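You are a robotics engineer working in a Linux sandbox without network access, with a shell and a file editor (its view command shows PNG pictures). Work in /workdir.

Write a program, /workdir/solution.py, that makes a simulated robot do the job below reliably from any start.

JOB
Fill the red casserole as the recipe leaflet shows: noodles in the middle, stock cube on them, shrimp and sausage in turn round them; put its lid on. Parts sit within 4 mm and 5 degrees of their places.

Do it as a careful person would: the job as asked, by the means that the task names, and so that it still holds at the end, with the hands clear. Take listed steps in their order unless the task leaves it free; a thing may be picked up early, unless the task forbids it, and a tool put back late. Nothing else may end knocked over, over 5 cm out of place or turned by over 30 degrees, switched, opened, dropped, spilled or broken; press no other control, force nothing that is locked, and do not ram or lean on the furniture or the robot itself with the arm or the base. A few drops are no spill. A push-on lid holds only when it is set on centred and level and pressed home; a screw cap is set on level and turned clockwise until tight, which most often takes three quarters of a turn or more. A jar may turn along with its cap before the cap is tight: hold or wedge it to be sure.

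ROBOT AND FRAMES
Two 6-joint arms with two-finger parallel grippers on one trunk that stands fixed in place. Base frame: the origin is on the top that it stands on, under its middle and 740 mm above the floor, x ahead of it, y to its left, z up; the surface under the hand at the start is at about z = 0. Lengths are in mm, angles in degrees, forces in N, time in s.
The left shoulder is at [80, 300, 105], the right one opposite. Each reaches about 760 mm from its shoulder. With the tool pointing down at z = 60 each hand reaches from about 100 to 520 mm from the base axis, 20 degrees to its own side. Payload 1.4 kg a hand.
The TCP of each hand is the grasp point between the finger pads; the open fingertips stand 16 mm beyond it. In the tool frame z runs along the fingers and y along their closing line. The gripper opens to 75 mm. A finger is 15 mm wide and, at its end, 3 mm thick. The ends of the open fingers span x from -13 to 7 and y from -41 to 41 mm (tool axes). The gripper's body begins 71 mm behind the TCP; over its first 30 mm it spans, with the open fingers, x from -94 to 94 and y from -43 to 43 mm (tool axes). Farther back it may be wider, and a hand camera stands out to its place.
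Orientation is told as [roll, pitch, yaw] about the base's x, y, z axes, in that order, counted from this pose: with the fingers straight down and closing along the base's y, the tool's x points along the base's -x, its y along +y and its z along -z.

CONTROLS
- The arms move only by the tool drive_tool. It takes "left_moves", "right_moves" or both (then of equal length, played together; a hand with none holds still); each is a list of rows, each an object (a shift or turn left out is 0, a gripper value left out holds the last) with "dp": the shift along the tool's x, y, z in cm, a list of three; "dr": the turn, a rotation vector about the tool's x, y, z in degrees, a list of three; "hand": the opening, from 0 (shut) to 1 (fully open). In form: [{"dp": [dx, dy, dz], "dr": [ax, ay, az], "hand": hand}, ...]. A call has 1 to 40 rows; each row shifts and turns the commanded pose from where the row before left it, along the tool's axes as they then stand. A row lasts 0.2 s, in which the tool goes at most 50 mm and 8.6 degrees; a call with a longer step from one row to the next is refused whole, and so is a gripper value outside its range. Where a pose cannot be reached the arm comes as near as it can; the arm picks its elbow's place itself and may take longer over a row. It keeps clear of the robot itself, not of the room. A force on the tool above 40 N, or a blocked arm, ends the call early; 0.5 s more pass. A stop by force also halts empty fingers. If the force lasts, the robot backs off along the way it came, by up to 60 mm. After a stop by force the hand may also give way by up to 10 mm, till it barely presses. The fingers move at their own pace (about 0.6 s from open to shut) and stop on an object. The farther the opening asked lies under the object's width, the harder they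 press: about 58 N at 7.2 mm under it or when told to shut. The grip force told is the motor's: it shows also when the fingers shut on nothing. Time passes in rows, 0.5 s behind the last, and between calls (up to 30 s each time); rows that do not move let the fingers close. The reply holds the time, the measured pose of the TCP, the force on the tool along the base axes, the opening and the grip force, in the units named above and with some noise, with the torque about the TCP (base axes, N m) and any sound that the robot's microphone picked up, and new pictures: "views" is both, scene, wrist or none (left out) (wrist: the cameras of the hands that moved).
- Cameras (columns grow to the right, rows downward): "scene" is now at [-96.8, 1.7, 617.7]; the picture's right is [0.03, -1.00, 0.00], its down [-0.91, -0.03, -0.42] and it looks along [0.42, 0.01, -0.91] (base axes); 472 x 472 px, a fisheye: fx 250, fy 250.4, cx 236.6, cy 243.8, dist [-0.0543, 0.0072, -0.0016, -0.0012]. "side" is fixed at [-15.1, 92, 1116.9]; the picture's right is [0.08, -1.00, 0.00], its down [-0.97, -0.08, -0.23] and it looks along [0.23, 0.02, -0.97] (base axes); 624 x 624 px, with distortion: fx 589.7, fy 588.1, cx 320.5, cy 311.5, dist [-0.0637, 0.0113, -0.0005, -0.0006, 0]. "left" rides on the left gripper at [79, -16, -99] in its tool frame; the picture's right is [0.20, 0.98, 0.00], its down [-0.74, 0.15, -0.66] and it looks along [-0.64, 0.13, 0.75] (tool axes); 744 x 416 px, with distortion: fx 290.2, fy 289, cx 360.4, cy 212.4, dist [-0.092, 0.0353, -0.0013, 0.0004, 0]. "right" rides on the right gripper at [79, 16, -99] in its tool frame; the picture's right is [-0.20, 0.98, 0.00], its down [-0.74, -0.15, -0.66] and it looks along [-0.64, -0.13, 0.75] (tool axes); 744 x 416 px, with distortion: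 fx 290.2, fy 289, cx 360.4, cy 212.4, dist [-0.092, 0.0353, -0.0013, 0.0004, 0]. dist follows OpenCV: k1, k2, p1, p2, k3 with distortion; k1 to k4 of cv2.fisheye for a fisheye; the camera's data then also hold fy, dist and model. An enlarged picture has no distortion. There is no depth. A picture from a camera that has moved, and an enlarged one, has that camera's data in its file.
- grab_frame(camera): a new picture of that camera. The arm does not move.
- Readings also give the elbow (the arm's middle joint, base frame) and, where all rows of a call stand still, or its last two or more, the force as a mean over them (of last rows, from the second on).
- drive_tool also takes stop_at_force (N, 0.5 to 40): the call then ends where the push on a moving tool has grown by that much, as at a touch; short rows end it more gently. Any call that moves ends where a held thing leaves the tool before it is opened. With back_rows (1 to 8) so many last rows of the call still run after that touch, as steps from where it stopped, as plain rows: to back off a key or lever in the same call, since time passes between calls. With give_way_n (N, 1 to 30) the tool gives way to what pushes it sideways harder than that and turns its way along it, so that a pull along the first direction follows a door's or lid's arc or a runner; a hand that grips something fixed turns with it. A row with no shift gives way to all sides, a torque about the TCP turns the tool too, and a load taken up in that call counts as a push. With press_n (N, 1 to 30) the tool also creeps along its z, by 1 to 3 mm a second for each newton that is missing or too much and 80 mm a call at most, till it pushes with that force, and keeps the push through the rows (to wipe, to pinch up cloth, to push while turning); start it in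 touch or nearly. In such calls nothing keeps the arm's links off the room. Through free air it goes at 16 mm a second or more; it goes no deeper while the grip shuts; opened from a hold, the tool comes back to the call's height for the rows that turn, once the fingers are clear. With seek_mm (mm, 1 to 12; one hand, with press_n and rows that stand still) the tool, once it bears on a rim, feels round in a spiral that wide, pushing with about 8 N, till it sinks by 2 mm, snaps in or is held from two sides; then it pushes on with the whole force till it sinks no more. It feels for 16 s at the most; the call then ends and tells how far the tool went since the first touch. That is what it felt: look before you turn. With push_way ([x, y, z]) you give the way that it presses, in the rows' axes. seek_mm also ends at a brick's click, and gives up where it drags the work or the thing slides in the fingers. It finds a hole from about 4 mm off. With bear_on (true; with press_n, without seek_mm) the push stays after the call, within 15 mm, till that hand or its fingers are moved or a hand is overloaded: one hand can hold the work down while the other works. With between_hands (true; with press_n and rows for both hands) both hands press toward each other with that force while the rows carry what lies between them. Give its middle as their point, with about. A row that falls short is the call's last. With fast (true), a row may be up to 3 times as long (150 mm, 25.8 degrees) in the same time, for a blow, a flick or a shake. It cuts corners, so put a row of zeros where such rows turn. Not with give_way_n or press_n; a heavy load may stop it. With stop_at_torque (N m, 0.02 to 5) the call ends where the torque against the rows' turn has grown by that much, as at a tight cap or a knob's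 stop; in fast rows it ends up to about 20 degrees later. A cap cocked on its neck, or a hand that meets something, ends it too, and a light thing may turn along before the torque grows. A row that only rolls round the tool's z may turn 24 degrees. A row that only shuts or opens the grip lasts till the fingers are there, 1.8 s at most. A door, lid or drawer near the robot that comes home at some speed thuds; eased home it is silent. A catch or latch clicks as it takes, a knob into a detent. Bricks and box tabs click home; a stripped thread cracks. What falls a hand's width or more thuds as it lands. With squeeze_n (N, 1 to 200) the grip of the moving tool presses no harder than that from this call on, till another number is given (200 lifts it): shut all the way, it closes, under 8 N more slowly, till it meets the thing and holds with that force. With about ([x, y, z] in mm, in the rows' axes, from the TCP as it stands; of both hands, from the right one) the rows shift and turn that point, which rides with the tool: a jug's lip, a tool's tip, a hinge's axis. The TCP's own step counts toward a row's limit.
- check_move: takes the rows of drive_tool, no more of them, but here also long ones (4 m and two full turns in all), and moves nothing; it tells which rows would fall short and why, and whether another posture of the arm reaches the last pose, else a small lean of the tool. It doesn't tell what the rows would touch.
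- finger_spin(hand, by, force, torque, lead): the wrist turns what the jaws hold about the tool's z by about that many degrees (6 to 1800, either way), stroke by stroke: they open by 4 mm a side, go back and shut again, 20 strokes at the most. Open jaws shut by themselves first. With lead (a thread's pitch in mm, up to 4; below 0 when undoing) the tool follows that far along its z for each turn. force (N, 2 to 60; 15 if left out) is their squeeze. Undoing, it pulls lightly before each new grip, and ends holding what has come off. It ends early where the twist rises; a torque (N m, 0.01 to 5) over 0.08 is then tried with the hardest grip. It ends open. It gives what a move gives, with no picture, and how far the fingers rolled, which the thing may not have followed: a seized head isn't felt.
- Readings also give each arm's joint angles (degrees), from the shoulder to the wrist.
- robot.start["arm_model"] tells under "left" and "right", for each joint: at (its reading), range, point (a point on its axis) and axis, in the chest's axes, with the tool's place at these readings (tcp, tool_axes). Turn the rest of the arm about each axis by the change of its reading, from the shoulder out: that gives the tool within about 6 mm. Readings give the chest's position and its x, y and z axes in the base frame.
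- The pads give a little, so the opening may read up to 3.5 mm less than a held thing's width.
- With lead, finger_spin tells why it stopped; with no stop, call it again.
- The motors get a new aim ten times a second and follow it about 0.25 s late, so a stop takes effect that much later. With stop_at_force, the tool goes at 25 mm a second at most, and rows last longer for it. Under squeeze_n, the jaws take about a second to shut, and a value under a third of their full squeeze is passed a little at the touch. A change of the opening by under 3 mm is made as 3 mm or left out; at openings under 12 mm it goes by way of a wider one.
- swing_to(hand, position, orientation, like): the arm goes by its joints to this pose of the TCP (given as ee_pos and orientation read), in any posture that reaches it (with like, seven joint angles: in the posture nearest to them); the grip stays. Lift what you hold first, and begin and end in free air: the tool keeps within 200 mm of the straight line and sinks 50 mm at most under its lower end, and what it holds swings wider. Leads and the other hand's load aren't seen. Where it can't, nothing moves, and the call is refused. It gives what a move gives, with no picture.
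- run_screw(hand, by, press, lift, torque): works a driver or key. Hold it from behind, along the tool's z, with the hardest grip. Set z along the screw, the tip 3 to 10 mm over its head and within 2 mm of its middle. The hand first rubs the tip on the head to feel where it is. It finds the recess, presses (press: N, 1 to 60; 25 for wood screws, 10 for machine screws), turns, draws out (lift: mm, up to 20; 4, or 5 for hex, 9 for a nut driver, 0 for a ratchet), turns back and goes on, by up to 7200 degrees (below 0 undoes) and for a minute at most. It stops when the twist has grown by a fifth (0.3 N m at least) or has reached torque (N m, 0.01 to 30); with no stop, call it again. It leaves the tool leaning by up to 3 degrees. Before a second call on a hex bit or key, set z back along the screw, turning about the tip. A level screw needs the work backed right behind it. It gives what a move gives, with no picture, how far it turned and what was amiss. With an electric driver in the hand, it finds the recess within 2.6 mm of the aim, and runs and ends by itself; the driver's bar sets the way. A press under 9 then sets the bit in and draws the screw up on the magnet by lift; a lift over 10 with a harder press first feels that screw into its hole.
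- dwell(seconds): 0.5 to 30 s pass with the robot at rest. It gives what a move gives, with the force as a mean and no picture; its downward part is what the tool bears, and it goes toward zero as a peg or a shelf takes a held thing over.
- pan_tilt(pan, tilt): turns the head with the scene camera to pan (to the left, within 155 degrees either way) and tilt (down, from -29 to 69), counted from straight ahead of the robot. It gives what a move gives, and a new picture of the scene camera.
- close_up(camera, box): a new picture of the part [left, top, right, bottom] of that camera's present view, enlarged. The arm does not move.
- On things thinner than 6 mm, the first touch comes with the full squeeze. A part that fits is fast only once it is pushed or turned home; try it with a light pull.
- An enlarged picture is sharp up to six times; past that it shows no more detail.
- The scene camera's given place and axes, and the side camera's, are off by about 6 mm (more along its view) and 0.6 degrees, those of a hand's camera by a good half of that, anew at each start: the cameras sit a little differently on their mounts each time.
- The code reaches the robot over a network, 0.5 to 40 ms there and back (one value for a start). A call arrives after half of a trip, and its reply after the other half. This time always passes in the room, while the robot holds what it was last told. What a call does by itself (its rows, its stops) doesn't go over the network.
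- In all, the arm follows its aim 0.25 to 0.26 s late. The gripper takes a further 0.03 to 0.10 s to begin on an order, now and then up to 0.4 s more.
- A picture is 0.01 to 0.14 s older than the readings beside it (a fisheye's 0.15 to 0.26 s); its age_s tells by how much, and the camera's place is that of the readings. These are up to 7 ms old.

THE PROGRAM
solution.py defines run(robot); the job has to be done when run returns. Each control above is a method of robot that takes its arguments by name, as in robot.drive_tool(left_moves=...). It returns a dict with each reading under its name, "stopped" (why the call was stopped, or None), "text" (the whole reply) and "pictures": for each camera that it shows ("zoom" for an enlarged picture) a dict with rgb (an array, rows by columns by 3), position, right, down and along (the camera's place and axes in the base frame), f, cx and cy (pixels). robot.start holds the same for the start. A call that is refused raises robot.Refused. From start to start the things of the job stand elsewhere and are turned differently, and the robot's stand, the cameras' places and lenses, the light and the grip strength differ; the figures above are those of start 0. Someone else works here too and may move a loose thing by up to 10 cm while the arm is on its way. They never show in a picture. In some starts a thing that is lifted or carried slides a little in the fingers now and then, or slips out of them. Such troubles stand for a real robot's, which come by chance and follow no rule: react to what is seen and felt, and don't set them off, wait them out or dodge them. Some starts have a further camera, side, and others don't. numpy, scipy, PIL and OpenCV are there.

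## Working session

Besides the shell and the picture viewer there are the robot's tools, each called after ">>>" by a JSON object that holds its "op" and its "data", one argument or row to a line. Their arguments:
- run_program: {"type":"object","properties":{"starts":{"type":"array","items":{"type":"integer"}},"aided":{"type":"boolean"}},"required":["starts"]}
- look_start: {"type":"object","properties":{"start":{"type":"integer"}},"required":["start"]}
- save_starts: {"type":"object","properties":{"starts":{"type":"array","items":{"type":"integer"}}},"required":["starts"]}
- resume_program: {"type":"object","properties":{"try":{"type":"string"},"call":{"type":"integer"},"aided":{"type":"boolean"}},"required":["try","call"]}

Start 0 reads:
clock: 0.0
left_ee_pos: [399.0, 291.6, 116.4]
left_orientation: [-1.3, 0.1, 0.2]
left_force: [-0.2, 0.0, 0.1]
left_torque: [-0.02, 0.01, 0.01]
left_opening: 75.0
left_finger_force: 0.0
left_joint angles: [0.7, 24.9, 0.0, 76.1, 79.0, 88.7, 0.9]
left_elbow: [190.9, 298.0, 343.9]
right_ee_pos: [399.7, -292.1, 123.0]
right_orientation: [1.2, 0.3, -0.5]
right_force: [-0.5, -0.2, -0.3]
right_torque: [-0.01, 0.0, -0.03]
right_opening: 75.0
right_finger_force: 0.2
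right_joint angles: [0.6, 25.4, 0.0, 73.9, 80.9, 88.8, 1.1]
right_elbow: [193.1, -299.2, 344.0]
chest position: [0.1, -0.1, 105.0]
chest axes: [[1.0, 0.0, 0.0], [0.0, 1.0, 0.0], [0.0, 0.0, 1.0]]
head pan, tilt: [1.6, 65.0]
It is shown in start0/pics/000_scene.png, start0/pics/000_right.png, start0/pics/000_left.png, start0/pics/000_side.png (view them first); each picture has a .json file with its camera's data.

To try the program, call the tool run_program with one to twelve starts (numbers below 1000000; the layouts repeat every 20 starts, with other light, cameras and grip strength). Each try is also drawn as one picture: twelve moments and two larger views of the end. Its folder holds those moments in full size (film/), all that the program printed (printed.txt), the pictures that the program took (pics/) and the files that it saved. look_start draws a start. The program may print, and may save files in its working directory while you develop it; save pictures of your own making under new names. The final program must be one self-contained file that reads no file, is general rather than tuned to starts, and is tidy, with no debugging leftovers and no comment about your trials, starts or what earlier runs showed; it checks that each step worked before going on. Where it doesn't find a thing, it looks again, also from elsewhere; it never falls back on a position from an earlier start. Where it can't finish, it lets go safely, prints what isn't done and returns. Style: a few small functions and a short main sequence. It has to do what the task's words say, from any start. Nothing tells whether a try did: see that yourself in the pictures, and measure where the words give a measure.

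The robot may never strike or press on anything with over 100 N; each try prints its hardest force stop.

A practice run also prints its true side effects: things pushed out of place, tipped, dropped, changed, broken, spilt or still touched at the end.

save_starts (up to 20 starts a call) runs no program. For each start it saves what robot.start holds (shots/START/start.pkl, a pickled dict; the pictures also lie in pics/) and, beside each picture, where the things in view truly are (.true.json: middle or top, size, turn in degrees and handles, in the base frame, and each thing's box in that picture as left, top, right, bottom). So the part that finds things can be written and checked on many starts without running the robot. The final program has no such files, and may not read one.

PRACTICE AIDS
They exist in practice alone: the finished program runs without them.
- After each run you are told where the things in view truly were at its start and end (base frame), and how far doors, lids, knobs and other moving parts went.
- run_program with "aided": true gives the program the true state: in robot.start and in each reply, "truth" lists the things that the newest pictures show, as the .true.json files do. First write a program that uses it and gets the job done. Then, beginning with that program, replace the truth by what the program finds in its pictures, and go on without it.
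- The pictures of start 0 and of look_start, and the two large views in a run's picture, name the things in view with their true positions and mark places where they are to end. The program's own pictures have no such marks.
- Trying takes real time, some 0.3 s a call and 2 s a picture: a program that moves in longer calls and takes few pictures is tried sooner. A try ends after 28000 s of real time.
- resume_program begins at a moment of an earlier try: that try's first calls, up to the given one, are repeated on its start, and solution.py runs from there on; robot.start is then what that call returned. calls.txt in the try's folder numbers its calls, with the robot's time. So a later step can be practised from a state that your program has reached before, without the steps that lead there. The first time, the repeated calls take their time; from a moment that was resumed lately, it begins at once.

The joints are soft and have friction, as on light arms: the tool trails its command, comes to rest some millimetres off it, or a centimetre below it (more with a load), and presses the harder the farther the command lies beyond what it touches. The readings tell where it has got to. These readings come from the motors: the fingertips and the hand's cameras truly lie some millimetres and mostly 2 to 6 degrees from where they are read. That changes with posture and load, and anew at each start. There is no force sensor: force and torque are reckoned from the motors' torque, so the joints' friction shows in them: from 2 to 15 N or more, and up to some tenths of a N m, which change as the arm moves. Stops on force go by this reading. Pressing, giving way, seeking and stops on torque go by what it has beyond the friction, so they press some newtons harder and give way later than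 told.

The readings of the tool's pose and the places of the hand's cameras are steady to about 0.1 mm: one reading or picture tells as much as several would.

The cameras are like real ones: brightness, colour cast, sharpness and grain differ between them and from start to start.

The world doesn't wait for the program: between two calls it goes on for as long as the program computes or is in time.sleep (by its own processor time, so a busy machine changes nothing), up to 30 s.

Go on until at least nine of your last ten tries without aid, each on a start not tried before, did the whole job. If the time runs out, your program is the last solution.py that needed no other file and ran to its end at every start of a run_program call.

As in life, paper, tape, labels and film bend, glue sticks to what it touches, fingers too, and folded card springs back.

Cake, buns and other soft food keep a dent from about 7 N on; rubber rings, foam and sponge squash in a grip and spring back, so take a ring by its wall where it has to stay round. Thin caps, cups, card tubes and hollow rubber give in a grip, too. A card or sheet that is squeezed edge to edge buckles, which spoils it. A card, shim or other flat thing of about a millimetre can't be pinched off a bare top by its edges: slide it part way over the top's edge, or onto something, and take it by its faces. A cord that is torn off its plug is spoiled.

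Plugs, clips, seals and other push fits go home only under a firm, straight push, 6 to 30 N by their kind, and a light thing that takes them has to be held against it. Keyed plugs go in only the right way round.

```bash
cd /workdir; ls -laR . | head -50; cat start0/pics/*.json; nproc; free -g; python3 -c "import cv2, scipy, numpy; print(cv2.__version__, scipy.__version__, numpy.__version__)"
```

```text
.:
total 16
drwxr-xr-x  4 agent agent 4096 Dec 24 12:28 .
drwxr-xr-x 22 root  root  4096 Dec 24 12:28 ..
drwxr-xr-x  2 agent agent 4096 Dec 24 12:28 pics
drwxr-xr-x  3 agent agent 4096 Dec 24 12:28 start0

./pics:
total 8
drwxr-xr-x 2 agent agent 4096 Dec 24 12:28 .
drwxr-xr-x 4 agent agent 4096 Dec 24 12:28 ..

./start0:
total 12
drwxr-xr-x 3 agent agent 4096 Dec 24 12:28 .
drwxr-xr-x 4 agent agent 4096 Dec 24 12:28 ..
drwxr-xr-x 2 agent agent 4096 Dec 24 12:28 pics

./start0/pics:
total 1720
drwxr-xr-x 2 agent agent   4096 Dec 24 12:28 .
drwxr-xr-x 3 agent agent   4096 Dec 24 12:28 ..
-rw-r--r-- 1 agent agent    274 Jan  1  1970 000_left.json
-rw-r--r-- 1 agent agent 483915 Jan  1  1970 000_left.png
-rw-r--r-- 1 agent agent    274 Jan  1  1970 000_right.json
-rw-r--r-- 1 agent agent 400823 Jan  1  1970 000_right.png
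-rw-r--r-- 1 agent agent    269 Jan  1  1970 000_scene.json
-rw-r--r-- 1 agent agent 322656 Jan  1  1970 000_scene.png
-rw-r--r-- 1 agent agent    274 Jan  1  1970 000_side.json
-rw-r--r-- 1 agent agent 520383 Jan  1  1970 000_side.png
{"position": [319.8, 277.7, 215.2], "right": [-0.2054, 0.9784, -0.0218], "down": [0.7392, 0.1697, 0.6517], "along": [0.6414, 0.1178, -0.7581], "f": 290.2, "cx": 360.4, "cy": 212.4, "fy": 289.0, "dist": [-0.092, 0.0353, -0.0013, 0.0004, 0], "model": "radial", "age_s": 0.036}{"position": [319.9, -277.6, 224.5], "right": [0.2121, 0.977, 0.0202], "down": [0.7406, -0.1742, 0.6489], "along": [0.6375, -0.1227, -0.7606], "f": 290.2, "cx": 360.4, "cy": 212.4, "fy": 289.0, "dist": [-0.092, 0.0353, -0.0013, 0.0004, 0], "model": "radial", "age_s": 0.044}{"position": [-96.8, 1.7, 617.7], "right": [0.0278, -0.9996, 0.0], "down": [-0.9057, -0.0252, -0.4232], "along": [0.423, 0.0118, -0.906], "f": 250.0, "cx": 236.6, "cy": 243.8, "fy": 250.4, "dist": [-0.0543, 0.0072, -0.0016, -0.0012], "model": "fisheye", "age_s": 0.235}{"position": [-15.1, 92.0, 1116.9], "right": [0.0781, -0.9969, 0.0], "down": [-0.9708, -0.0761, -0.2277], "along": [0.227, 0.0178, -0.9737], "f": 589.7, "cx": 320.5, "cy": 311.5, "fy": 588.1, "dist": [-0.0637, 0.0113, -0.0005, -0.0006, 0], "model": "radial", "age_s": 0.043}2
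               total        used        free      shared  buff/cache   available
Mem:               3           0           3           0           0           3
Swap:              0           0           0
4.12.0 1.16.1 2.3.5
```

View /workdir/start0/pics/000_scene.png

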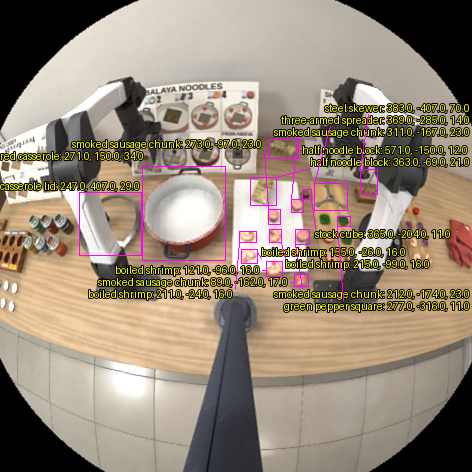

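View /workdir/start0/pics/000_side.png

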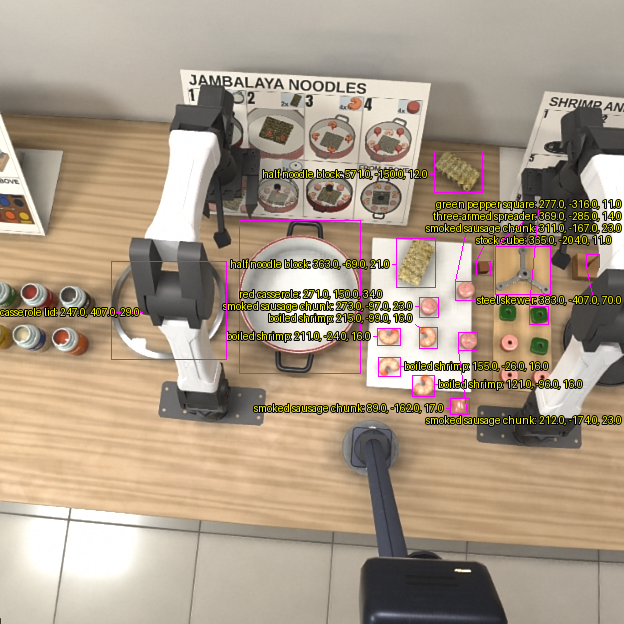

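View /workdir/start0/pics/000_left.png

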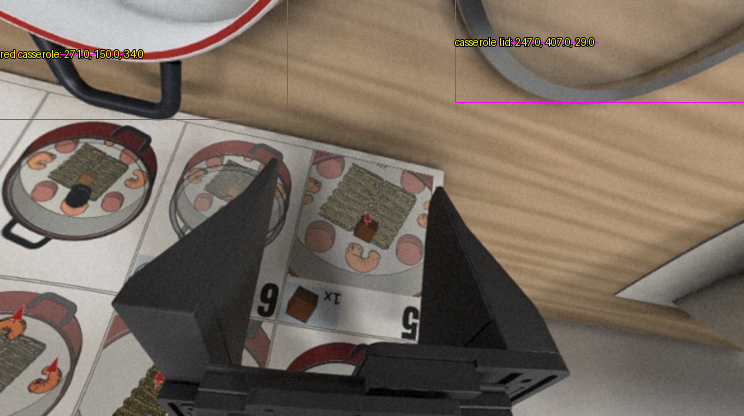

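View /workdir/start0/pics/000_right.png

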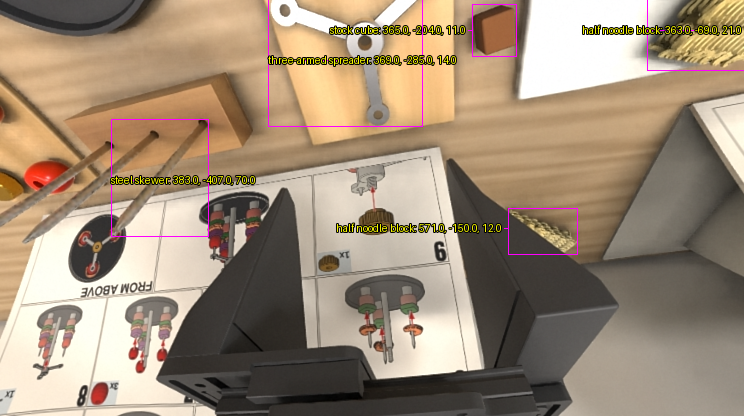

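>>> {"op": "save_starts", "data": {
  "starts": [0,1,2,3,4,5,6,7,8,9,10,11,12,13,14,15,16,17,18,19]
}}

```text
shots/0: start.pkl, pics/000_scene.true.json, pics/000_right.true.json, pics/000_left.true.json, pics/000_side.true.json
shots/1: start.pkl, pics/000_scene.true.json, pics/000_right.true.json, pics/000_left.true.json, pics/000_side.true.json
shots/2: start.pkl, pics/000_scene.true.json, pics/000_right.true.json, pics/000_left.true.json, pics/000_side.true.json
shots/3: start.pkl, pics/000_scene.true.json, pics/000_right.true.json, pics/000_left.true.json, pics/000_side.true.json
shots/4: start.pkl, pics/000_scene.true.json, pics/000_right.true.json, pics/000_left.true.json, pics/000_side.true.json
shots/5: start.pkl, pics/000_scene.true.json, pics/000_right.true.json, pics/000_left.true.json, pics/000_side.true.json
shots/6: start.pkl, pics/000_scene.true.json, pics/000_right.true.json, pics/000_left.true.json, pics/000_side.true.json
shots/7: start.pkl, pics/000_scene.true.json, pics/000_right.true.json, pics/000_left.true.json, pics/000_side.true.json
shots/8: start.pkl, pics/000_scene.true.json, pics/000_right.true.json, pics/000_left.true.json, pics/000_side.true.json
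shots/9: start.pkl, pics/000_scene.true.json, pics/000_right.true.json, pics/000_left.true.json, pics/000_side.true.json
shots/10: start.pkl, pics/000_scene.true.json, pics/000_right.true.json, pics/000_left.true.json, pics/000_side.true.json
shots/11: start.pkl, pics/000_scene.true.json, pics/000_right.true.json, pics/000_left.true.json, pics/000_side.true.json
shots/12: start.pkl, pics/000_scene.true.json, pics/000_right.true.json, pics/000_left.true.json, pics/000_side.true.json
shots/13: start.pkl, pics/000_scene.true.json, pics/000_right.true.json, pics/000_left.true.json, pics/000_side.true.json
shots/14: start.pkl, pics/000_scene.true.json, pics/000_right.true.json, pics/000_left.true.json, pics/000_side.true.json
shots/15: start.pkl, pics/000_scene.true.json, pics/000_right.true.json, pics/000_left.true.json, pics/000_side.true.json
shots/16: start.pkl, pics/000_scene.true.json, pics/000_right.true.json, pics/000_left.true.json, pics/000_side.true.json
shots/17: start.pkl, pics/000_scene.true.json, pics/000_right.true.json, pics/000_left.true.json, pics/000_side.true.json
shots/18: start.pkl, pics/000_scene.true.json, pics/000_right.true.json, pics/000_left.true.json, pics/000_side.true.json
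shots/19: start.pkl, pics/000_scene.true.json, pics/000_right.true.json, pics/000_left.true.json, pics/000_side.true.json
```

```bash
cd /workdir; ls shots/0 shots/0/pics; cat shots/0/pics/000_side.true.json; echo; python3 -c "
import pickle
d=pickle.load(open('shots/0/start.pkl','rb'))
for k,v in d.items():
    if k!='pictures': print(k, v)
for k,v in d['pictures'].items():
    print(k,{a:(b if a!='rgb' else b.shape) for a,b in v.items()})
"; pip list 2>/dev/null
```

```text
shots/0:
pics
start.pkl

shots/0/pics:
000_left.json
000_left.png
000_left.true.json
000_right.json
000_right.png
000_right.true.json
000_scene.json
000_scene.png
000_scene.true.json
000_side.json
000_side.png
000_side.true.json
{"time_s": 0.0, "things": [{"name": "red casserole", "centre": [271.0, 150.0, 34.0], "size": [225.0, 303.0, 68.0], "yaw": -90.0, "tilt": 0, "foot_top_z": [0.0, 68.0], "box": [239, 220, 360, 373]}, {"name": "boiled shrimp", "centre": [155.0, -26.0, 16.0], "size": [41.0, 33.0, 15.0], "yaw": -69.0, "tilt": 0, "foot_top_z": [9.0, 24.0], "box": [378, 357, 400, 376]}, {"name": "smoked sausage chunk", "centre": [89.0, -162.0, 17.0], "size": [33.0, 33.0, 28.0], "yaw": -84.0, "tilt": 90, "foot_top_z": [-6.0, 39.0], "box": [450, 398, 469, 414]}, {"name": "boiled shrimp", "centre": [121.0, -96.0, 16.0], "size": [41.0, 33.0, 15.0], "yaw": 137.0, "tilt": 0, "foot_top_z": [9.0, 24.0], "box": [412, 375, 434, 396]}, {"name": "smoked sausage chunk", "centre": [212.0, -174.0, 23.0], "size": [33.0, 33.0, 28.0], "yaw": -115.0, "tilt": 0, "foot_top_z": [9.0, 37.0], "box": [458, 332, 477, 350]}, {"name": "boiled shrimp", "centre": [211.0, -24.0, 16.0], "size": [41.0, 33.0, 15.0], "yaw": 91.0, "tilt": 0, "foot_top_z": [9.0, 24.0], "box": [377, 328, 400, 345]}, {"name": "smoked sausage chunk", "centre":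 [311.0, -167.0, 23.0], "size": [33.0, 33.0, 28.0], "yaw": 121.0, "tilt": 0, "foot_top_z": [9.0, 37.0], "box": [455, 281, 475, 300]}, {"name": "boiled shrimp", "centre": [215.0, -99.0, 16.0], "size": [41.0, 33.0, 15.0], "yaw": 171.0, "tilt": 0, "foot_top_z": [9.0, 24.0], "box": [419, 327, 437, 348]}, {"name": "smoked sausage chunk", "centre": [273.0, -97.0, 23.0], "size": [33.0, 33.0, 28.0], "yaw": -4.0, "tilt": 0, "foot_top_z": [9.0, 37.0], "box": [419, 297, 438, 317]}, {"name": "half noodle block", "centre": [571.0, -150.0, 12.0], "size": [46.0, 90.0, 24.0], "yaw": 147.0, "tilt": 0, "foot_top_z": [0.0, 24.0], "box": [434, 151, 482, 192]}, {"name": "half noodle block", "centre": [363.0, -69.0, 21.0], "size": [46.0, 90.0, 24.0], "yaw": -111.0, "tilt": 0, "foot_top_z": [9.0, 33.0], "box": [396, 238, 435, 287]}, {"name": "stock cube", "centre": [365.0, -204.0, 11.0], "size": [21.0, 21.0, 19.0], "yaw": 9.0, "tilt": 90, "foot_top_z": [0.0, 21.0], "box": [476, 261, 490, 275]}, {"name": "casserole lid", "centre": [247.0, 407.0, 29.0], "size": [226.0, 226.0, 58.0], "yaw": 87.0, "tilt": 0, "foot_top_z": [0.0, 58.0], "handles": [[247.0, 407.0, 52.0]], "box": [111, 261, 226, 359]}, {"name": "three-armed spreader", "centre": [369.0, -285.0, 14.0], "size": [106.0, 95.0, 15.0], "yaw": -90.0, "tilt": 0, "foot_top_z": [6.0, 21.0], "box": [495, 246, 550, 294]}, {"name": "steel skewer", "centre": [383.0, -407.0, 70.0], "size": [5.0, 5.0, 130.0], "yaw": -90.0, "tilt": 2, "foot_top_z": [5.0, 135.0], "box": [586, 254, 599, 267]}, {"name": "green pepper square", "centre": [277.0, -316.0, 11.0], "size": [32.0, 32.0, 10.0], "yaw": -81.0, "tilt": 0, "foot_top_z": [6.0, 16.0], "box": [529, 306, 548, 324]}]}
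stopped None
text clock: 0.0
left_ee_pos: [399.0, 291.6, 116.4]
left_orientation: [-1.3, 0.1, 0.2]
left_force: [-0.2, 0.0, 0.1]
left_torque: [-0.02, 0.01, 0.01]
left_opening: 75.0
left_finger_force: 0.0
left_joint angles: [0.7, 24.9, 0.0, 76.1, 79.0, 88.7, 0.9]
left_elbow: [190.9, 298.0, 343.9]
right_ee_pos: [399.7, -292.1, 123.0]
right_orientation: [1.2, 0.3, -0.5]
right_force: [-0.5, -0.2, -0.3]
right_torque: [-0.01, 0.0, -0.03]
right_opening: 75.0
right_finger_force: 0.2
right_joint angles: [0.6, 25.4, 0.0, 73.9, 80.9, 88.8, 1.1]
right_elbow: [193.1, -299.2, 344.0]
chest position: [0.1, -0.1, 105.0]
chest axes: [[1.0, 0.0, 0.0], [0.0, 1.0, 0.0], [0.0, 0.0, 1.0]]
head pan, tilt: [1.6, 65.0]
clock 0.0
left_ee_pos [399.0, 291.6, 116.4]
left_orientation [-1.3, 0.1, 0.2]
left_force [-0.2, 0.0, 0.1]
left_torque [-0.02, 0.01, 0.01]
left_opening 75.0
left_finger_force 0.0
left_joint angles [0.7, 24.9, 0.0, 76.1, 79.0, 88.7, 0.9]
left_elbow [190.9, 298.0, 343.9]
right_ee_pos [399.7, -292.1, 123.0]
right_orientation [1.2, 0.3, -0.5]
right_force [-0.5, -0.2, -0.3]
right_torque [-0.01, 0.0, -0.03]
right_opening 75.0
right_finger_force 0.2
right_joint angles [0.6, 25.4, 0.0, 73.9, 80.9, 88.8, 1.1]
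right_elbow [193.1, -299.2, 344.0]
chest position [0.1, -0.1, 105.0]
chest axes [[1.0, 0.0, 0.0], [0.0, 1.0, 0.0], [0.0, 0.0, 1.0]]
head pan, tilt [1.6, 65.0]
arm_model {'left': {'at': [0.66, 24.94, 0.0, 76.06, 79.04, 88.69, 0.87], 'range': [[-148.0, 173.0], [-88.0, 118.0], [0.0, 0.0], [2.0, 175.0], [-88.0, 88.0], [2.0, 178.0], [-118.0, 118.0]], 'point': [[60.0, 300.0, -40.9], [80.0, 299.7, 0.0], [80.0, 299.7, 0.0], [191.3, 298.5, 239.4], [443.2, 295.6, 251.6], [482.7, 295.2, 177.6], [443.2, 294.8, 142.3]], 'axis': [[0.0, 0.0, -1.0], [0.0115, 0.9999, 0.0], [0.0, 0.0, 0.0], [0.0115, 0.9999, 0.0], [0.0115, 0.9999, 0.0], [0.9999, -0.0115, -0.0007], [0.0009, 0.0228, 0.9997]], 'slides': [False, False, False, False, False, False, False], 'tcp': [399.0, 291.6, 11.4], 'tool_axes': [[-1.0, -0.0037, 0.001], [-0.0037, 0.9997, -0.0228], [-0.0009, -0.0228, -0.9997]]}, 'right': {'at': [0.59, 25.4, 0.0, 73.94, 80.91, 88.76, 1.07], 'range': [[-148.0, 173.0], [-88.0, 118.0], [0.0, 0.0], [2.0, 175.0], [-88.0, 88.0], [2.0, 178.0], [-118.0, 118.0]], 'point': [[60.0, -300.0, -40.9], [80.0, -299.8, 0.0], [80.0, -299.8, 0.0], [193.2, -298.6, 238.5], [444.7, -296.0, 257.9], [483.9, -295.6, 183.8], [444.2, -295.3, 148.6]], 'axis': [[0.0, 0.0, 1.0], [-0.0103, 0.9999, 0.0], [0.0, 0.0, 0.0], [-0.0103, 0.9999, 0.0], [-0.0103, 0.9999, 0.0], [-0.9999, -0.0103, 0.0045], [-0.0047, 0.0215, -0.9998]], 'slides': [False, False, False, False, False, False, False], 'tcp': [399.6, -292.1, 17.9], 'tool_axes': [[-1.0, 0.0084, 0.0049], [0.0085, 0.9997, 0.0215], [-0.0047, 0.0215, -0.9998]]}}
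scene {'position': array([-96.8,   1.7, 617.7]), 'right': array([ 0.0278, -0.9996,  0.    ]), 'down': array([-0.9057, -0.0252, -0.4232]), 'along': array([ 0.423 ,  0.0118, -0.906 ]), 'f': 250.0, 'cx': 236.6, 'cy': 243.8, 'fy': 250.4, 'dist': array([-0.0543,  0.0072, -0.0016, -0.0012]), 'model': 'fisheye', 'age_s': 0.235, 'rgb': (472, 472, 3)}
right {'position': array([ 319.9, -277.6,  224.5]), 'right': array([0.2121, 0.977 , 0.0202]), 'down': array([ 0.7406, -0.1742,  0.6489]), 'along': array([ 0.6375, -0.1227, -0.7606]), 'f': 290.2, 'cx': 360.4, 'cy': 212.4, 'fy': 289.0, 'dist': array([-0.092 ,  0.0353, -0.0013,  0.0004,  0.    ]), 'model': 'radial', 'age_s': 0.044, 'rgb': (416, 744, 3)}
left {'position': array([319.8, 277.7, 215.2]), 'right': array([-0.2054,  0.9784, -0.0218]), 'down': array([0.7392, 0.1697, 0.6517]), 'along': array([ 0.6414,  0.1178, -0.7581]), 'f': 290.2, 'cx': 360.4, 'cy': 212.4, 'fy': 289.0, 'dist': array([-0.092 ,  0.0353, -0.0013,  0.0004,  0.    ]), 'model': 'radial', 'age_s': 0.036, 'rgb': (416, 744, 3)}
side {'position': array([ -15.1,   92. , 1116.9]), 'right': array([ 0.0781, -0.9969,  0.    ]), 'down': array([-0.9708, -0.0761, -0.2277]), 'along': array([ 0.227 ,  0.0178, -0.9737]), 'f': 589.7, 'cx': 320.5, 'cy': 311.5, 'fy': 588.1, 'dist': array([-0.0637,  0.0113, -0.0005, -0.0006,  0.    ]), 'model': 'radial', 'age_s': 0.043, 'rgb': (624, 624, 3)}
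```

View /workdir/shots/0/pics/000_side.png

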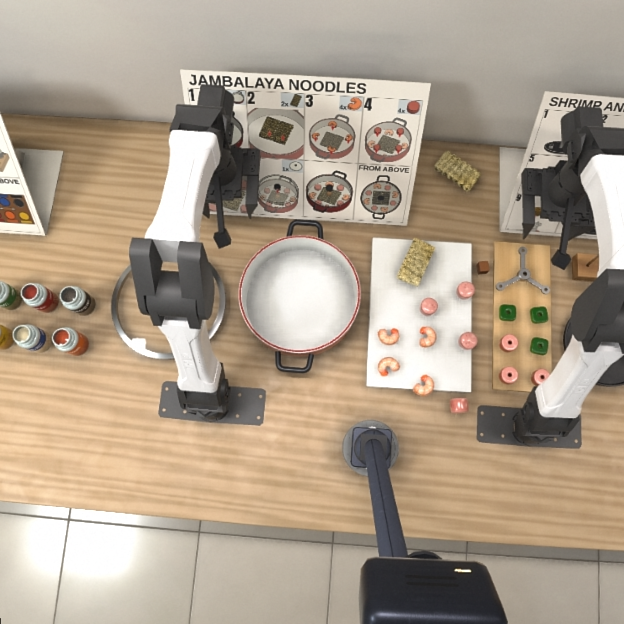

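```bash
cd /workdir; mkdir -p v; python3 -c "
import cv2, numpy as np
for g in range(5):
    ims=[cv2.imread(f'shots/{s}/pics/000_side.png')[40:480] for s in range(g*4,g*4+4)]
    ims=[cv2.putText(cv2.resize(im,None,fx=1.4,fy=1.4,interpolation=cv2.INTER_CUBIC),str(g*4+i),(10,30),0,1,(0,0,255),2) for i,im in enumerate(ims)]
    cv2.imwrite(f'v/side{g}.png',np.vstack([np.hstack(ims[:2]),np.hstack(ims[2:])]))
"
cat > tr.py <<'E'
import json,glob,sys
def truth(s):
    out={}
    for f in sorted(glob.glob(f'shots/{s}/pics/*.true.json')):
        for t in json.load(open(f))['things']:
            out[(t['name'],tuple(t['centre']))]=t
    return sorted(out.values(),key=lambda t:t['name'])
if __name__=='__main__':
  for s in range(20):
    print('---',s)
    for t in truth(s):
        print('  ',t['name'],t['centre'],t['size'],'yaw',t['yaw'],'tilt',t['tilt'],t['foot_top_z'])
E
python3 tr.py | grep -E "^---|casserole|noodle|cube|boiled|sausage" | sed 's/\.0//g; s/smoked //; s/ chunk//; s/boiled //; s/half //; s/ block//' | head -150
```

```text
--- 0
   shrimp [155, -26, 16] [41, 33, 15] yaw -69 tilt 0 [9, 24]
   shrimp [121, -96, 16] [41, 33, 15] yaw 137 tilt 0 [9, 24]
   shrimp [211, -24, 16] [41, 33, 15] yaw 91 tilt 0 [9, 24]
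   shrimp [215, -99, 16] [41, 33, 15] yaw 171 tilt 0 [9, 24]
   casserole lid [247, 407, 29] [226, 226, 58] yaw 87 tilt 0 [0, 58]
   noodle [571, -150, 12] [46, 90, 24] yaw 147 tilt 0 [0, 24]
   noodle [363, -69, 21] [46, 90, 24] yaw -111 tilt 0 [9, 33]
   red casserole [271, 150, 34] [225, 303, 68] yaw -90 tilt 0 [0, 68]
   sausage [89, -162, 17] [33, 33, 28] yaw -84 tilt 90 [-6, 39]
   sausage [212, -174, 23] [33, 33, 28] yaw -115 tilt 0 [9, 37]
   sausage [311, -167, 23] [33, 33, 28] yaw 121 tilt 0 [9, 37]
   sausage [273, -97, 23] [33, 33, 28] yaw -4 tilt 0 [9, 37]
   stock cube [365, -204, 11] [21, 21, 19] yaw 9 tilt 90 [0, 21]
--- 1
   shrimp [123, -67, 16] [41, 33, 15] yaw -131 tilt 0 [9, 24]
   shrimp [150, -149, 16] [41, 33, 15] yaw 8 tilt 0 [9, 24]
   shrimp [214, -86, 16] [41, 33, 15] yaw 88 tilt 0 [9, 24]
   shrimp [210, -147, 16] [41, 33, 15] yaw -95 tilt 0 [9, 24]
   casserole lid [307, 358, 29] [226, 226, 58] yaw -92 tilt 0 [0, 58]
   noodle [293, -116, 21] [46, 90, 24] yaw -5 tilt 0 [9, 33]
   noodle [375, -118, 21] [46, 90, 24] yaw 1 tilt 0 [9, 33]
   red casserole [262, 102, 34] [225, 303, 68] yaw -92 tilt 0 [0, 68]
   sausage [114, -202, 23] [33, 33, 28] yaw -20 tilt 0 [9, 37]
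   sausage [210, -220, 23] [33, 33, 28] yaw -42 tilt 0 [9, 37]
   sausage [442, -235, 14] [33, 33, 28] yaw 156 tilt 0 [0, 28]
   sausage [308, -213, 23] [33, 33, 28] yaw -177 tilt 0 [9, 37]
   stock cube [482, -177, 10] [21, 21, 19] yaw 177 tilt 0 [0, 19]
--- 2
   shrimp [260, -5, 16] [41, 33, 15] yaw -146 tilt 0 [9, 24]
   shrimp [412, -147, 16] [41, 33, 15] yaw 133 tilt 0 [9, 24]
   shrimp [324, -31, 16] [41, 33, 15] yaw 90 tilt 0 [9, 24]
   shrimp [326, -106, 16] [41, 33, 15] yaw 170 tilt 0 [9, 24]
   casserole lid [382, 401, 29] [226, 226, 58] yaw -89 tilt 0 [0, 58]
   noodle [404, -58, 21] [46, 90, 24] yaw -3 tilt 0 [9, 33]
   noodle [486, -58, 21] [46, 90, 24] yaw 3 tilt 0 [9, 33]
   red casserole [371, 150, 34] [225, 303, 68] yaw -90 tilt 0 [0, 68]
   sausage [240, -59, 23] [33, 33, 28] yaw -89 tilt 0 [9, 37]
   sausage [324, -165, 23] [33, 33, 28] yaw -40 tilt 0 [9, 37]
   sausage [664, -184, 14] [33, 33, 28] yaw -123 tilt 0 [0, 28]
   sausage [614, -68, 14] [33, 33, 28] yaw 61 tilt 0 [0, 28]
   stock cube [481, -189, 19] [21, 21, 19] yaw 160 tilt 0 [9, 28]
--- 3
   shrimp [120, -128, 14] [41, 33, 15] yaw -79 tilt 31 [-3, 31]
   shrimp [129, -199, 16] [41, 33, 15] yaw -64 tilt 0 [9, 24]
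   shrimp [224, -131, 16] [41, 33, 15] yaw 90 tilt 0 [9, 24]
   shrimp [542, -242, 7] [41, 33, 15] yaw 30 tilt 0 [0, 15]
   casserole lid [280, 294, 29] [226, 226, 58] yaw -86 tilt 0 [0, 58]
   noodle [304, -158, 21] [46, 90, 24] yaw -3 tilt 0 [9, 33]
   noodle [385, -145, 21] [46, 90, 24] yaw -172 tilt 0 [9, 33]
   red casserole [249, 39, 34] [225, 303, 68] yaw -90 tilt 0 [0, 68]
   sausage [151, -282, 23] [33, 33, 28] yaw 28 tilt 0 [9, 37]
   sausage [224, -265, 23] [33, 33, 28] yaw -40 tilt 0 [9, 37]
   sausage [214, -203, 23] [33, 33, 28] yaw 36 tilt 0 [9, 37]
   sausage [342, -269, 23] [33, 33, 28] yaw 1 tilt 0 [9, 37]
   stock cube [480, -270, 10] [21, 21, 19] yaw 9 tilt 0 [0, 19]
--- 4
   shrimp [214, -110, 12] [41, 33, 15] yaw 120 tilt 26 [-6, 29]
   shrimp [213, -189, 12] [41, 33, 15] yaw -2 tilt 20 [-2, 27]
   shrimp [324, -131, 16] [41, 33, 15] yaw 90 tilt 0 [9, 24]
   shrimp [597, -211, 7] [41, 33, 15] yaw -117 tilt 0 [0, 15]
   casserole lid [407, 297, 29] [226, 226, 58] yaw -87 tilt 0 [0, 58]
   noodle [396, -173, 21] [46, 90, 24] yaw 7 tilt 0 [9, 33]
   noodle [486, -158, 21] [46, 90, 24] yaw 3 tilt 0 [9, 33]
   red casserole [371, 50, 34] [225, 303, 68] yaw -90 tilt 0 [0, 68]
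   sausage round [315, -354, 17] [34, 34, 21] yaw -81 tilt 0 [6, 27]
   sausage [269, -274, 23] [33, 33, 28] yaw 86 tilt 0 [9, 37]
   sausage [355, -265, 23] [33, 33, 28] yaw -160 tilt 0 [9, 37]
   sausage [310, -194, 23] [33, 33, 28] yaw -1 tilt 0 [9, 37]
   sausage [667, -259, 14] [33, 33, 28] yaw -6 tilt 0 [0, 28]
   stock cube [613, -272, 10] [21, 21, 19] yaw 11 tilt 0 [0, 19]
--- 5
   shrimp [174, -18, 16] [41, 33, 15] yaw -124 tilt 0 [9, 24]
   shrimp [546, -139, 7] [41, 33, 15] yaw -165 tilt 0 [0, 15]
   shrimp [264, -25, 16] [41, 33, 15] yaw 90 tilt 0 [9, 24]
   shrimp [266, -100, 16] [41, 33, 15] yaw 170 tilt 0 [9, 24]
   casserole lid [366, 398, 29] [226, 226, 58] yaw -90 tilt 0 [0, 58]
   noodle [344, -52, 21] [46, 90, 24] yaw -3 tilt 0 [9, 33]
   noodle [426, -52, 21] [46, 90, 24] yaw 3 tilt 0 [9, 33]
   red casserole [313, 150, 34] [225, 303, 68] yaw -93 tilt 0 [0, 68]
   sausage [163, -202, 18] [33, 33, 28] yaw 8 tilt 25 [-4, 39]
   sausage [243, -182, 23] [33, 33, 28] yaw 69 tilt 0 [9, 37]
   sausage [330, -159, 23] [33, 33, 28] yaw 10 tilt 0 [9, 37]
   sausage [386, -181, 23] [33, 33, 28] yaw 177 tilt 0 [9, 37]
   stock cube [479, -195, 14] [21, 21, 19] yaw -164 tilt 19 [0, 28]
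--- 6
   shrimp [259, -205, 16] [41, 33, 15] yaw 91 tilt 0 [9, 24]
   shrimp [262, -295, 16] [41, 33, 15] yaw 10 tilt 0 [9, 24]
   shrimp [324, -231, 16] [41, 33, 15] yaw 90 tilt 0 [9, 24]
   shrimp [326, -306, 16] [41, 33, 15] yaw 170 tilt 0 [9, 24]
   casserole lid [410, 193, 29] [226, 226, 58] yaw -90 tilt 0 [0, 58]
   noodle [415, -238, 21] [46, 90, 24] yaw -6 tilt 0 [9, 33]
   noodle [486, -258, 21] [46, 90, 24] yaw 3 tilt 0 [9, 33]
   red casserole [367, -54, 34] [225, 303, 68] yaw -91 tilt 0 [0, 68]
   sausage [258, -365, 23] [33, 33, 28] yaw -90 tilt 0 [9, 37]
   sausage [324, -365, 23] [33, 33, 28] yaw -40 tilt 0 [9, 37]
   sausage [390, -392, 23] [33, 33, 28] yaw 64 tilt 0 [9, 37]
   sausage [460, -346, 23] [33, 33, 28] yaw -72 tilt 0 [9, 37]
   stock cube [523, -347, 19] [21, 21, 19] yaw 15 tilt 0 [9, 28]
--- 7
   shrimp [267, -33, 16] [41, 33, 15] yaw -70 tilt 0 [9, 24]
   shrimp [405, -198, 14] [41, 33, 15] yaw -104 tilt 39 [-6, 35]
   shrimp [324, -31, 16] [41, 33, 15] yaw 90 tilt 0 [9, 24]
   shrimp [340, -95, 16] [41, 33, 15] yaw -117 tilt 0 [9, 24]
   casserole lid [378, 401, 29] [226, 226, 58] yaw -94 tilt 0 [0, 58]
   noodle [404, -58, 21] [46, 90, 24] yaw -3 tilt 0 [9, 33]
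   noodle [486, -58, 21] [46, 90, 24] yaw 3 tilt 0 [9, 33]
   red casserole [375, 137, 34] [225, 303, 68] yaw -91 tilt 0 [0, 68]
   sausage [269, -149, 23] [33, 33, 28] yaw 92 tilt 0 [9, 37]
   sausage [209, -192, 17] [33, 33, 28] yaw -158 tilt 17 [-3, 37]
   sausage [460, -139, 23] [33, 33, 28] yaw 100 tilt 0 [9, 37]
   sausage [580, -155, 14] [33, 33, 28] yaw -38 tilt 0 [0, 28]
   stock cube [451, -191, 19] [21, 21, 19] yaw 45 tilt 0 [9, 28]
--- 8
   shrimp [167, -33, 16] [41, 33, 15] yaw -70 tilt 0 [9, 24]
   shrimp [162, -95, 16] [41, 33, 15] yaw 10 tilt 0 [9, 24]
   shrimp [224, -31, 16] [41, 33, 15] yaw 90 tilt 0 [9, 24]
   shrimp [465, -126, 7] [41, 33, 15] yaw -107 tilt 0 [0, 15]
   casserole lid [285, 406, 29] [226, 226, 58] yaw -88 tilt 0 [0, 58]
   noodle [304, -58, 21] [46, 90, 24] yaw -3 tilt 0 [9, 33]
   noodle [390, -29, 21] [46, 90, 24] yaw 20 tilt 0 [9, 33]
   red casserole [271, 150, 34] [225, 303, 68] yaw -90 tilt 0 [0, 68]
   sausage [110, -167, 18] [33, 33, 28] yaw -107 tilt 23 [-3, 39]
   sausage [233, -132, 23] [33, 33, 28] yaw 77 tilt 0 [9, 37]
   sausage [524, -158, 14] [33, 33, 28] yaw -28 tilt 0 [0, 28]
   sausage [379, -179, 23] [33, 33, 28] yaw -151 tilt 0 [9, 37]
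   stock cube [217, -192, 19] [21, 21, 19] yaw -88 tilt 0 [9, 28]
--- 9
   shrimp [229, 60, 16] [41, 33, 15] yaw 167 tilt 0 [9, 24]
   shrimp [250, -1, 16] [41, 33, 15] yaw 10 tilt 0 [9, 24]
   shrimp [311, 63, 16] [41, 33, 15] yaw 90 tilt 0 [9, 24]
   shrimp [314, -12, 16] [41, 33, 15] yaw 170 tilt 0 [9, 24]
   casserole lid [352, 508, 29] [226, 226, 58] yaw -91 tilt 0 [0, 58]
   noodle [392, 37, 21] [46, 90, 24] yaw -3 tilt 0 [9, 33]
   noodle [474, 37, 21] [46, 90, 24] yaw 3 tilt 0 [9, 33]
   red casserole [352, 247, 34] [225, 303, 68] yaw -90 tilt 0 [0, 68]
   sausage [220, -91, 23] [33, 33, 28] yaw -93 tilt 0 [9, 37]
   sausage [312, -71, 23] [33, 33, 28] yaw -40 tilt 0 [9, 37]
   sausage [410, -83, 23] [33, 33, 28] yaw 11 tilt 0 [9, 37]
   sausage [477, -65, 23] [33, 33, 28] yaw -16 tilt 0 [9, 37]
   stock cube [650, 8, 10] [21, 21, 19] yaw 155 tilt 0 [0, 19]
--- 10
   shrimp [190, -168, 16] [41, 33, 15] yaw 112 tilt 0 [9, 24]
   shrimp [211, -247, 16] [41, 33, 15] yaw 12 tilt 0 [9, 24]
   shrimp [271, -182, 16] [41, 33, 15] yaw 92 tilt 0 [9, 24]
   shrimp [609, -235, 7] [41, 33, 15] yaw -172 tilt 0 [0, 15]
   casserole lid [301, 262, 29] [226, 226, 58] yaw 3 tilt 0 [0, 58]
   noodle [352, -206, 21] [46, 90, 24] yaw -1 tilt 0 [9, 33]
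   noodle [434, -204, 21] [46, 90, 24] yaw 5 tilt 0 [9, 33]
   red casserole [297, 0, 34] [225, 303, 68] yaw -87 tilt 0 [0, 68]
```

View /workdir/v/side0.png

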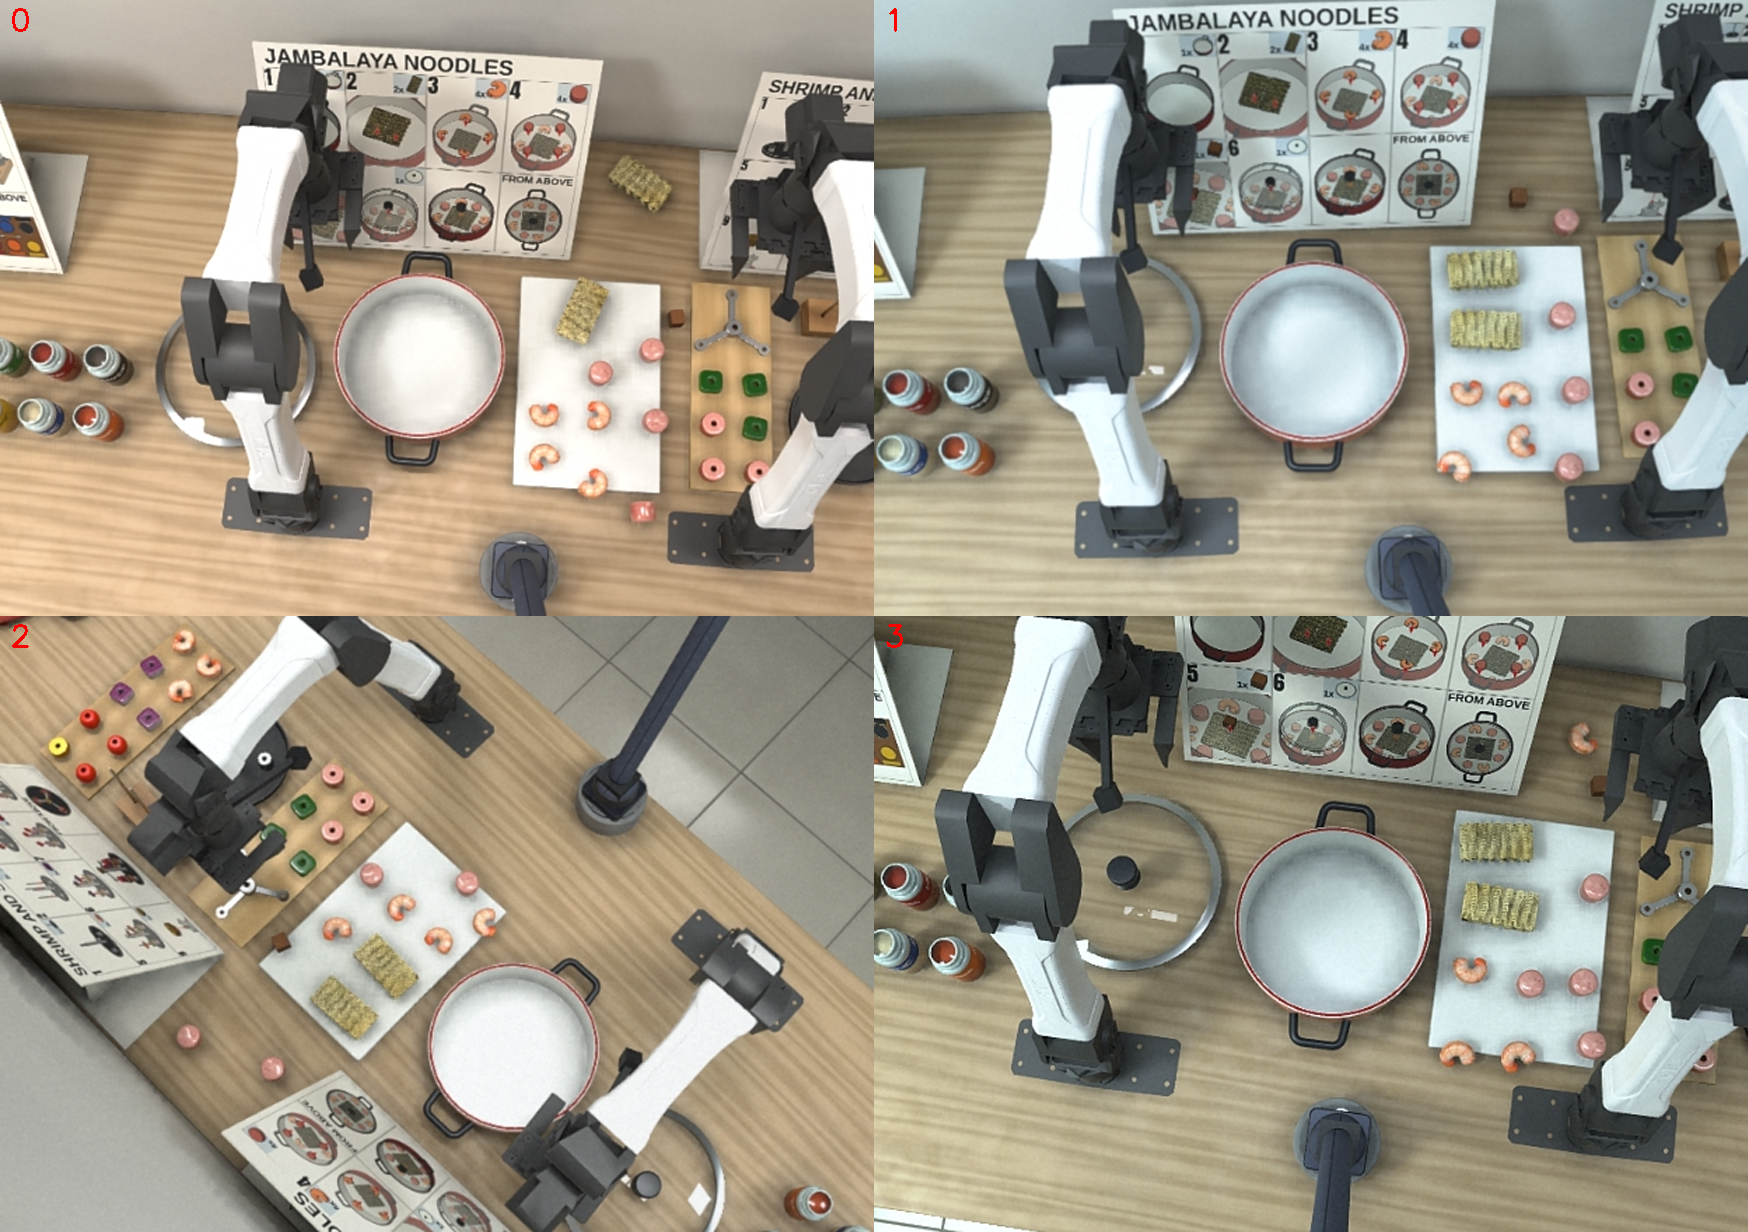

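```bash
cd /workdir; python3 tr.py | grep -E "^---|casserole|noodle|cube|boiled|sausage ch" | sed 's/\.0//g; s/smoked //; s/ chunk//; s/boiled //; s/half //; s/ block//; s/\[41, 33, 15\]//; s/\[33, 33, 28\]//; s/\[46, 90, 24\]//; s/\[21, 21, 19\]//; s/\[225, 303, 68\]//; s/\[226, 226, 58\]//; s/ tilt 0 .*//' | tr '\n' ';' | sed 's/---/\n---/g' | tail -n 10; python3 tr.py | awk '{print $1,$2,$3}' | sed 's/\[.*//' | sort | uniq -c | sort -rn | head -30
```

```text
--- 10;   shrimp [190, -168, 16]  yaw 112;   shrimp [211, -247, 16]  yaw 12;   shrimp [271, -182, 16]  yaw 92;   shrimp [609, -235, 7]  yaw -172;   casserole lid [301, 262, 29]  yaw 3;   noodle [352, -206, 21]  yaw -1;   noodle [434, -204, 21]  yaw 5;   red casserole [297, 0, 34]  yaw -87;   sausage [397, -286, 23]  yaw 1;   sausage [298, -262, 23]  yaw 91;   sausage [468, -300, 23]  yaw 76;   sausage [340, -313, 23]  yaw 3;   stock cube [592, -340, 10]  yaw -80;
--- 11;   shrimp [212, -54, 11]  yaw 118 tilt 22 [-5, 27];   shrimp [262, -145, 16]  yaw 10;   shrimp [324, -81, 16]  yaw 90;   shrimp [577, -165, 7]  yaw -89;   casserole lid [413, 361, 29]  yaw -88;   noodle [404, -108, 21]  yaw -3;   noodle [486, -108, 21]  yaw 3;   red casserole [377, 105, 34]  yaw -91;   sausage [267, -195, 23]  yaw 178;   sausage [255, -265, 19]  yaw -86 tilt 69 [-1, 40];   sausage [434, -214, 23]  yaw -161;   sausage [329, -151, 23]  yaw -179;   stock cube [569, -229, 10]  yaw 78;
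--- 12;   shrimp [267, 17, 16]  yaw -70;   shrimp [262, -45, 16]  yaw 10;   shrimp [324, 19, 16]  yaw 90;   shrimp [346, -55, 16]  yaw -100;   casserole lid [352, 459, 29]  yaw -87;   noodle [404, -8, 21]  yaw -3;   noodle [497, 13, 21]  yaw -168;   red casserole [354, 193, 34]  yaw -89;   sausage [212, -114, 18]  yaw -11 tilt 27 [-3, 39];   sausage [324, -115, 23]  yaw -40;   sausage [411, -114, 23]  yaw 173;   sausage [520, -92, 23]  yaw 173;   stock cube [600, -104, 10]  yaw -61;
--- 13;   shrimp [178, 38, 16]  yaw -91;   shrimp [212, -45, 16]  yaw 10;   shrimp [274, 19, 16]  yaw 90;   shrimp [276, -56, 16]  yaw 170;   casserole lid [368, 450, 29]  yaw -90;   noodle [354, -8, 21]  yaw -3;   noodle [436, -8, 21]  yaw 3;   red casserole [330, 189, 34]  yaw -90;   sausage [558, -57, 14]  yaw -95;   sausage [333, -126, 23]  yaw -85;   sausage [191, -113, 23]  yaw 53;   sausage [406, -115, 23]  yaw 60;   stock cube [510, -90, 10]  yaw 52;
--- 14;   shrimp [165, -205, 11]  yaw 83 tilt 24 [-3, 25];   shrimp [525, -275, 7]  yaw 177;   shrimp [274, -131, 16]  yaw 90;   shrimp [282, -196, 16]  yaw -127;   casserole lid [341, 298, 29]  yaw -89;   noodle [354, -158, 21]  yaw -3;   noodle [436, -158, 21]  yaw 3;   red casserole [298, 47, 34]  yaw -93;   sausage [161, -289, 18]  yaw 154 tilt 25 [-5, 40];   sausage [258, -275, 23]  yaw 10;   sausage [340, -265, 23]  yaw 10;   sausage [406, -265, 23]  yaw 60;   stock cube [561, -211, 10]  yaw 48;
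--- 15;   shrimp [176, -56, 16]  yaw 13;   shrimp [270, -235, 16]  yaw 15;   shrimp [255, -84, 16]  yaw 93;   shrimp [262, -159, 16]  yaw 173;   casserole lid [327, 359, 29]  yaw -94;   noodle [332, -117, 21]  yaw -180;   noodle [419, -101, 21]  yaw 6;   red casserole [321, 100, 34]  yaw -90;   sausage [198, -222, 23]  yaw -87;   sausage [569, -176, 14]  yaw 178;   sausage [547, -227, 14]  yaw -174;   sausage [395, -210, 23]  yaw 63;   stock cube [337, -204, 19]  yaw -78;
--- 16;   shrimp [220, -12, 14]  yaw 163 tilt 31 [-5, 32];   shrimp [262, -95, 16]  yaw 10;   shrimp [324, -31, 16]  yaw 90;   shrimp [326, -106, 16]  yaw 170;   casserole lid [402, 411, 29]  yaw -88;   noodle [404, -58, 21]  yaw -3;   noodle [502, -66, 21]  yaw -172;   red casserole [330, 146, 34]  yaw -90;   sausage [212, -179, 18]  yaw 70 tilt 28 [-5, 41];   sausage [324, -165, 23]  yaw -40;   sausage [397, -192, 23]  yaw 124;   sausage [528, -204, 18]  yaw 42 tilt 37 [-7, 43];   stock cube [575, -124, 10]  yaw -138;
--- 17;   shrimp [231, -14, 16]  yaw -136;   shrimp [262, -95, 16]  yaw 10;   shrimp [324, -31, 16]  yaw 90;   shrimp [326, -106, 16]  yaw 170;   casserole lid [351, 407, 29]  yaw -85;   noodle [404, -58, 21]  yaw -3;   noodle [486, -58, 21]  yaw 3;   red casserole [354, 153, 34]  yaw -90;   sausage [248, -214, 19]  yaw 24 tilt 71 [-7, 45];   sausage [574, -131, 14]  yaw -87;   sausage [454, -178, 23]  yaw -43;   sausage [650, -168, 14]  yaw 77;   stock cube [591, -184, 10]  yaw 31;
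--- 18;   shrimp [243, -128, 16]  yaw -84;   shrimp [220, -195, 13]  yaw 94 tilt 45 [-5, 31];   shrimp [324, -131, 16]  yaw 90;   shrimp [293, -203, 16]  yaw 69;   casserole lid [387, 303, 29]  yaw -84;   noodle [404, -158, 21]  yaw -3;   noodle [486, -158, 21]  yaw 3;   red casserole [365, 44, 34]  yaw -88;   sausage [201, -281, 17]  yaw -4 tilt 90 [0, 33];   sausage [675, -167, 14]  yaw -154;   sausage [378, -291, 23]  yaw 39;   sausage [293, -290, 23]  yaw -76;   stock cube [424, -239, 19]  yaw 68;
--- 19;   shrimp [343, -153, 16]  yaw -83;   shrimp [141, -91, 16]  yaw 10;   shrimp [203, -28, 16]  yaw 90;   shrimp [206, -103, 16]  yaw 170;   casserole lid [316, 398, 29]  yaw -90;   noodle [284, -55, 21]  yaw -3;   noodle [563, -144, 12]  yaw -82;   red casserole [271, 150, 34]  yaw -90;   sausage [141, -213, 17]  yaw 174 tilt 90 [0, 34];   sausage [213, -214, 19]  yaw -11 tilt 71 [-7, 45];   sausage [477, -124, 14]  yaw 105;   sausage [388, -63, 23]  yaw -62;   stock cube [397, -180, 19]  yaw 54;     80 smoked sausage chunk
     80 boiled shrimp 
     40 half noodle block
     22 green pepper square
     20 stock cube 
     20 red casserole 
     20 casserole lid 
     11 three-armed spreader 
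     11 small wooden board
     10 steel skewer 
      2 white prep board
      2 sausage round 
      1 pepper jar 
      1 cayenne jar 
      1 --- 9 
      1 --- 8 
      1 --- 7 
      1 --- 6 
      1 --- 5 
      1 --- 4 
      1 --- 3 
      1 --- 2 
      1 --- 19 
      1 --- 18 
      1 --- 17 
      1 --- 16 
      1 --- 15 
      1 --- 14 
      1 --- 13 
      1 --- 12 
```

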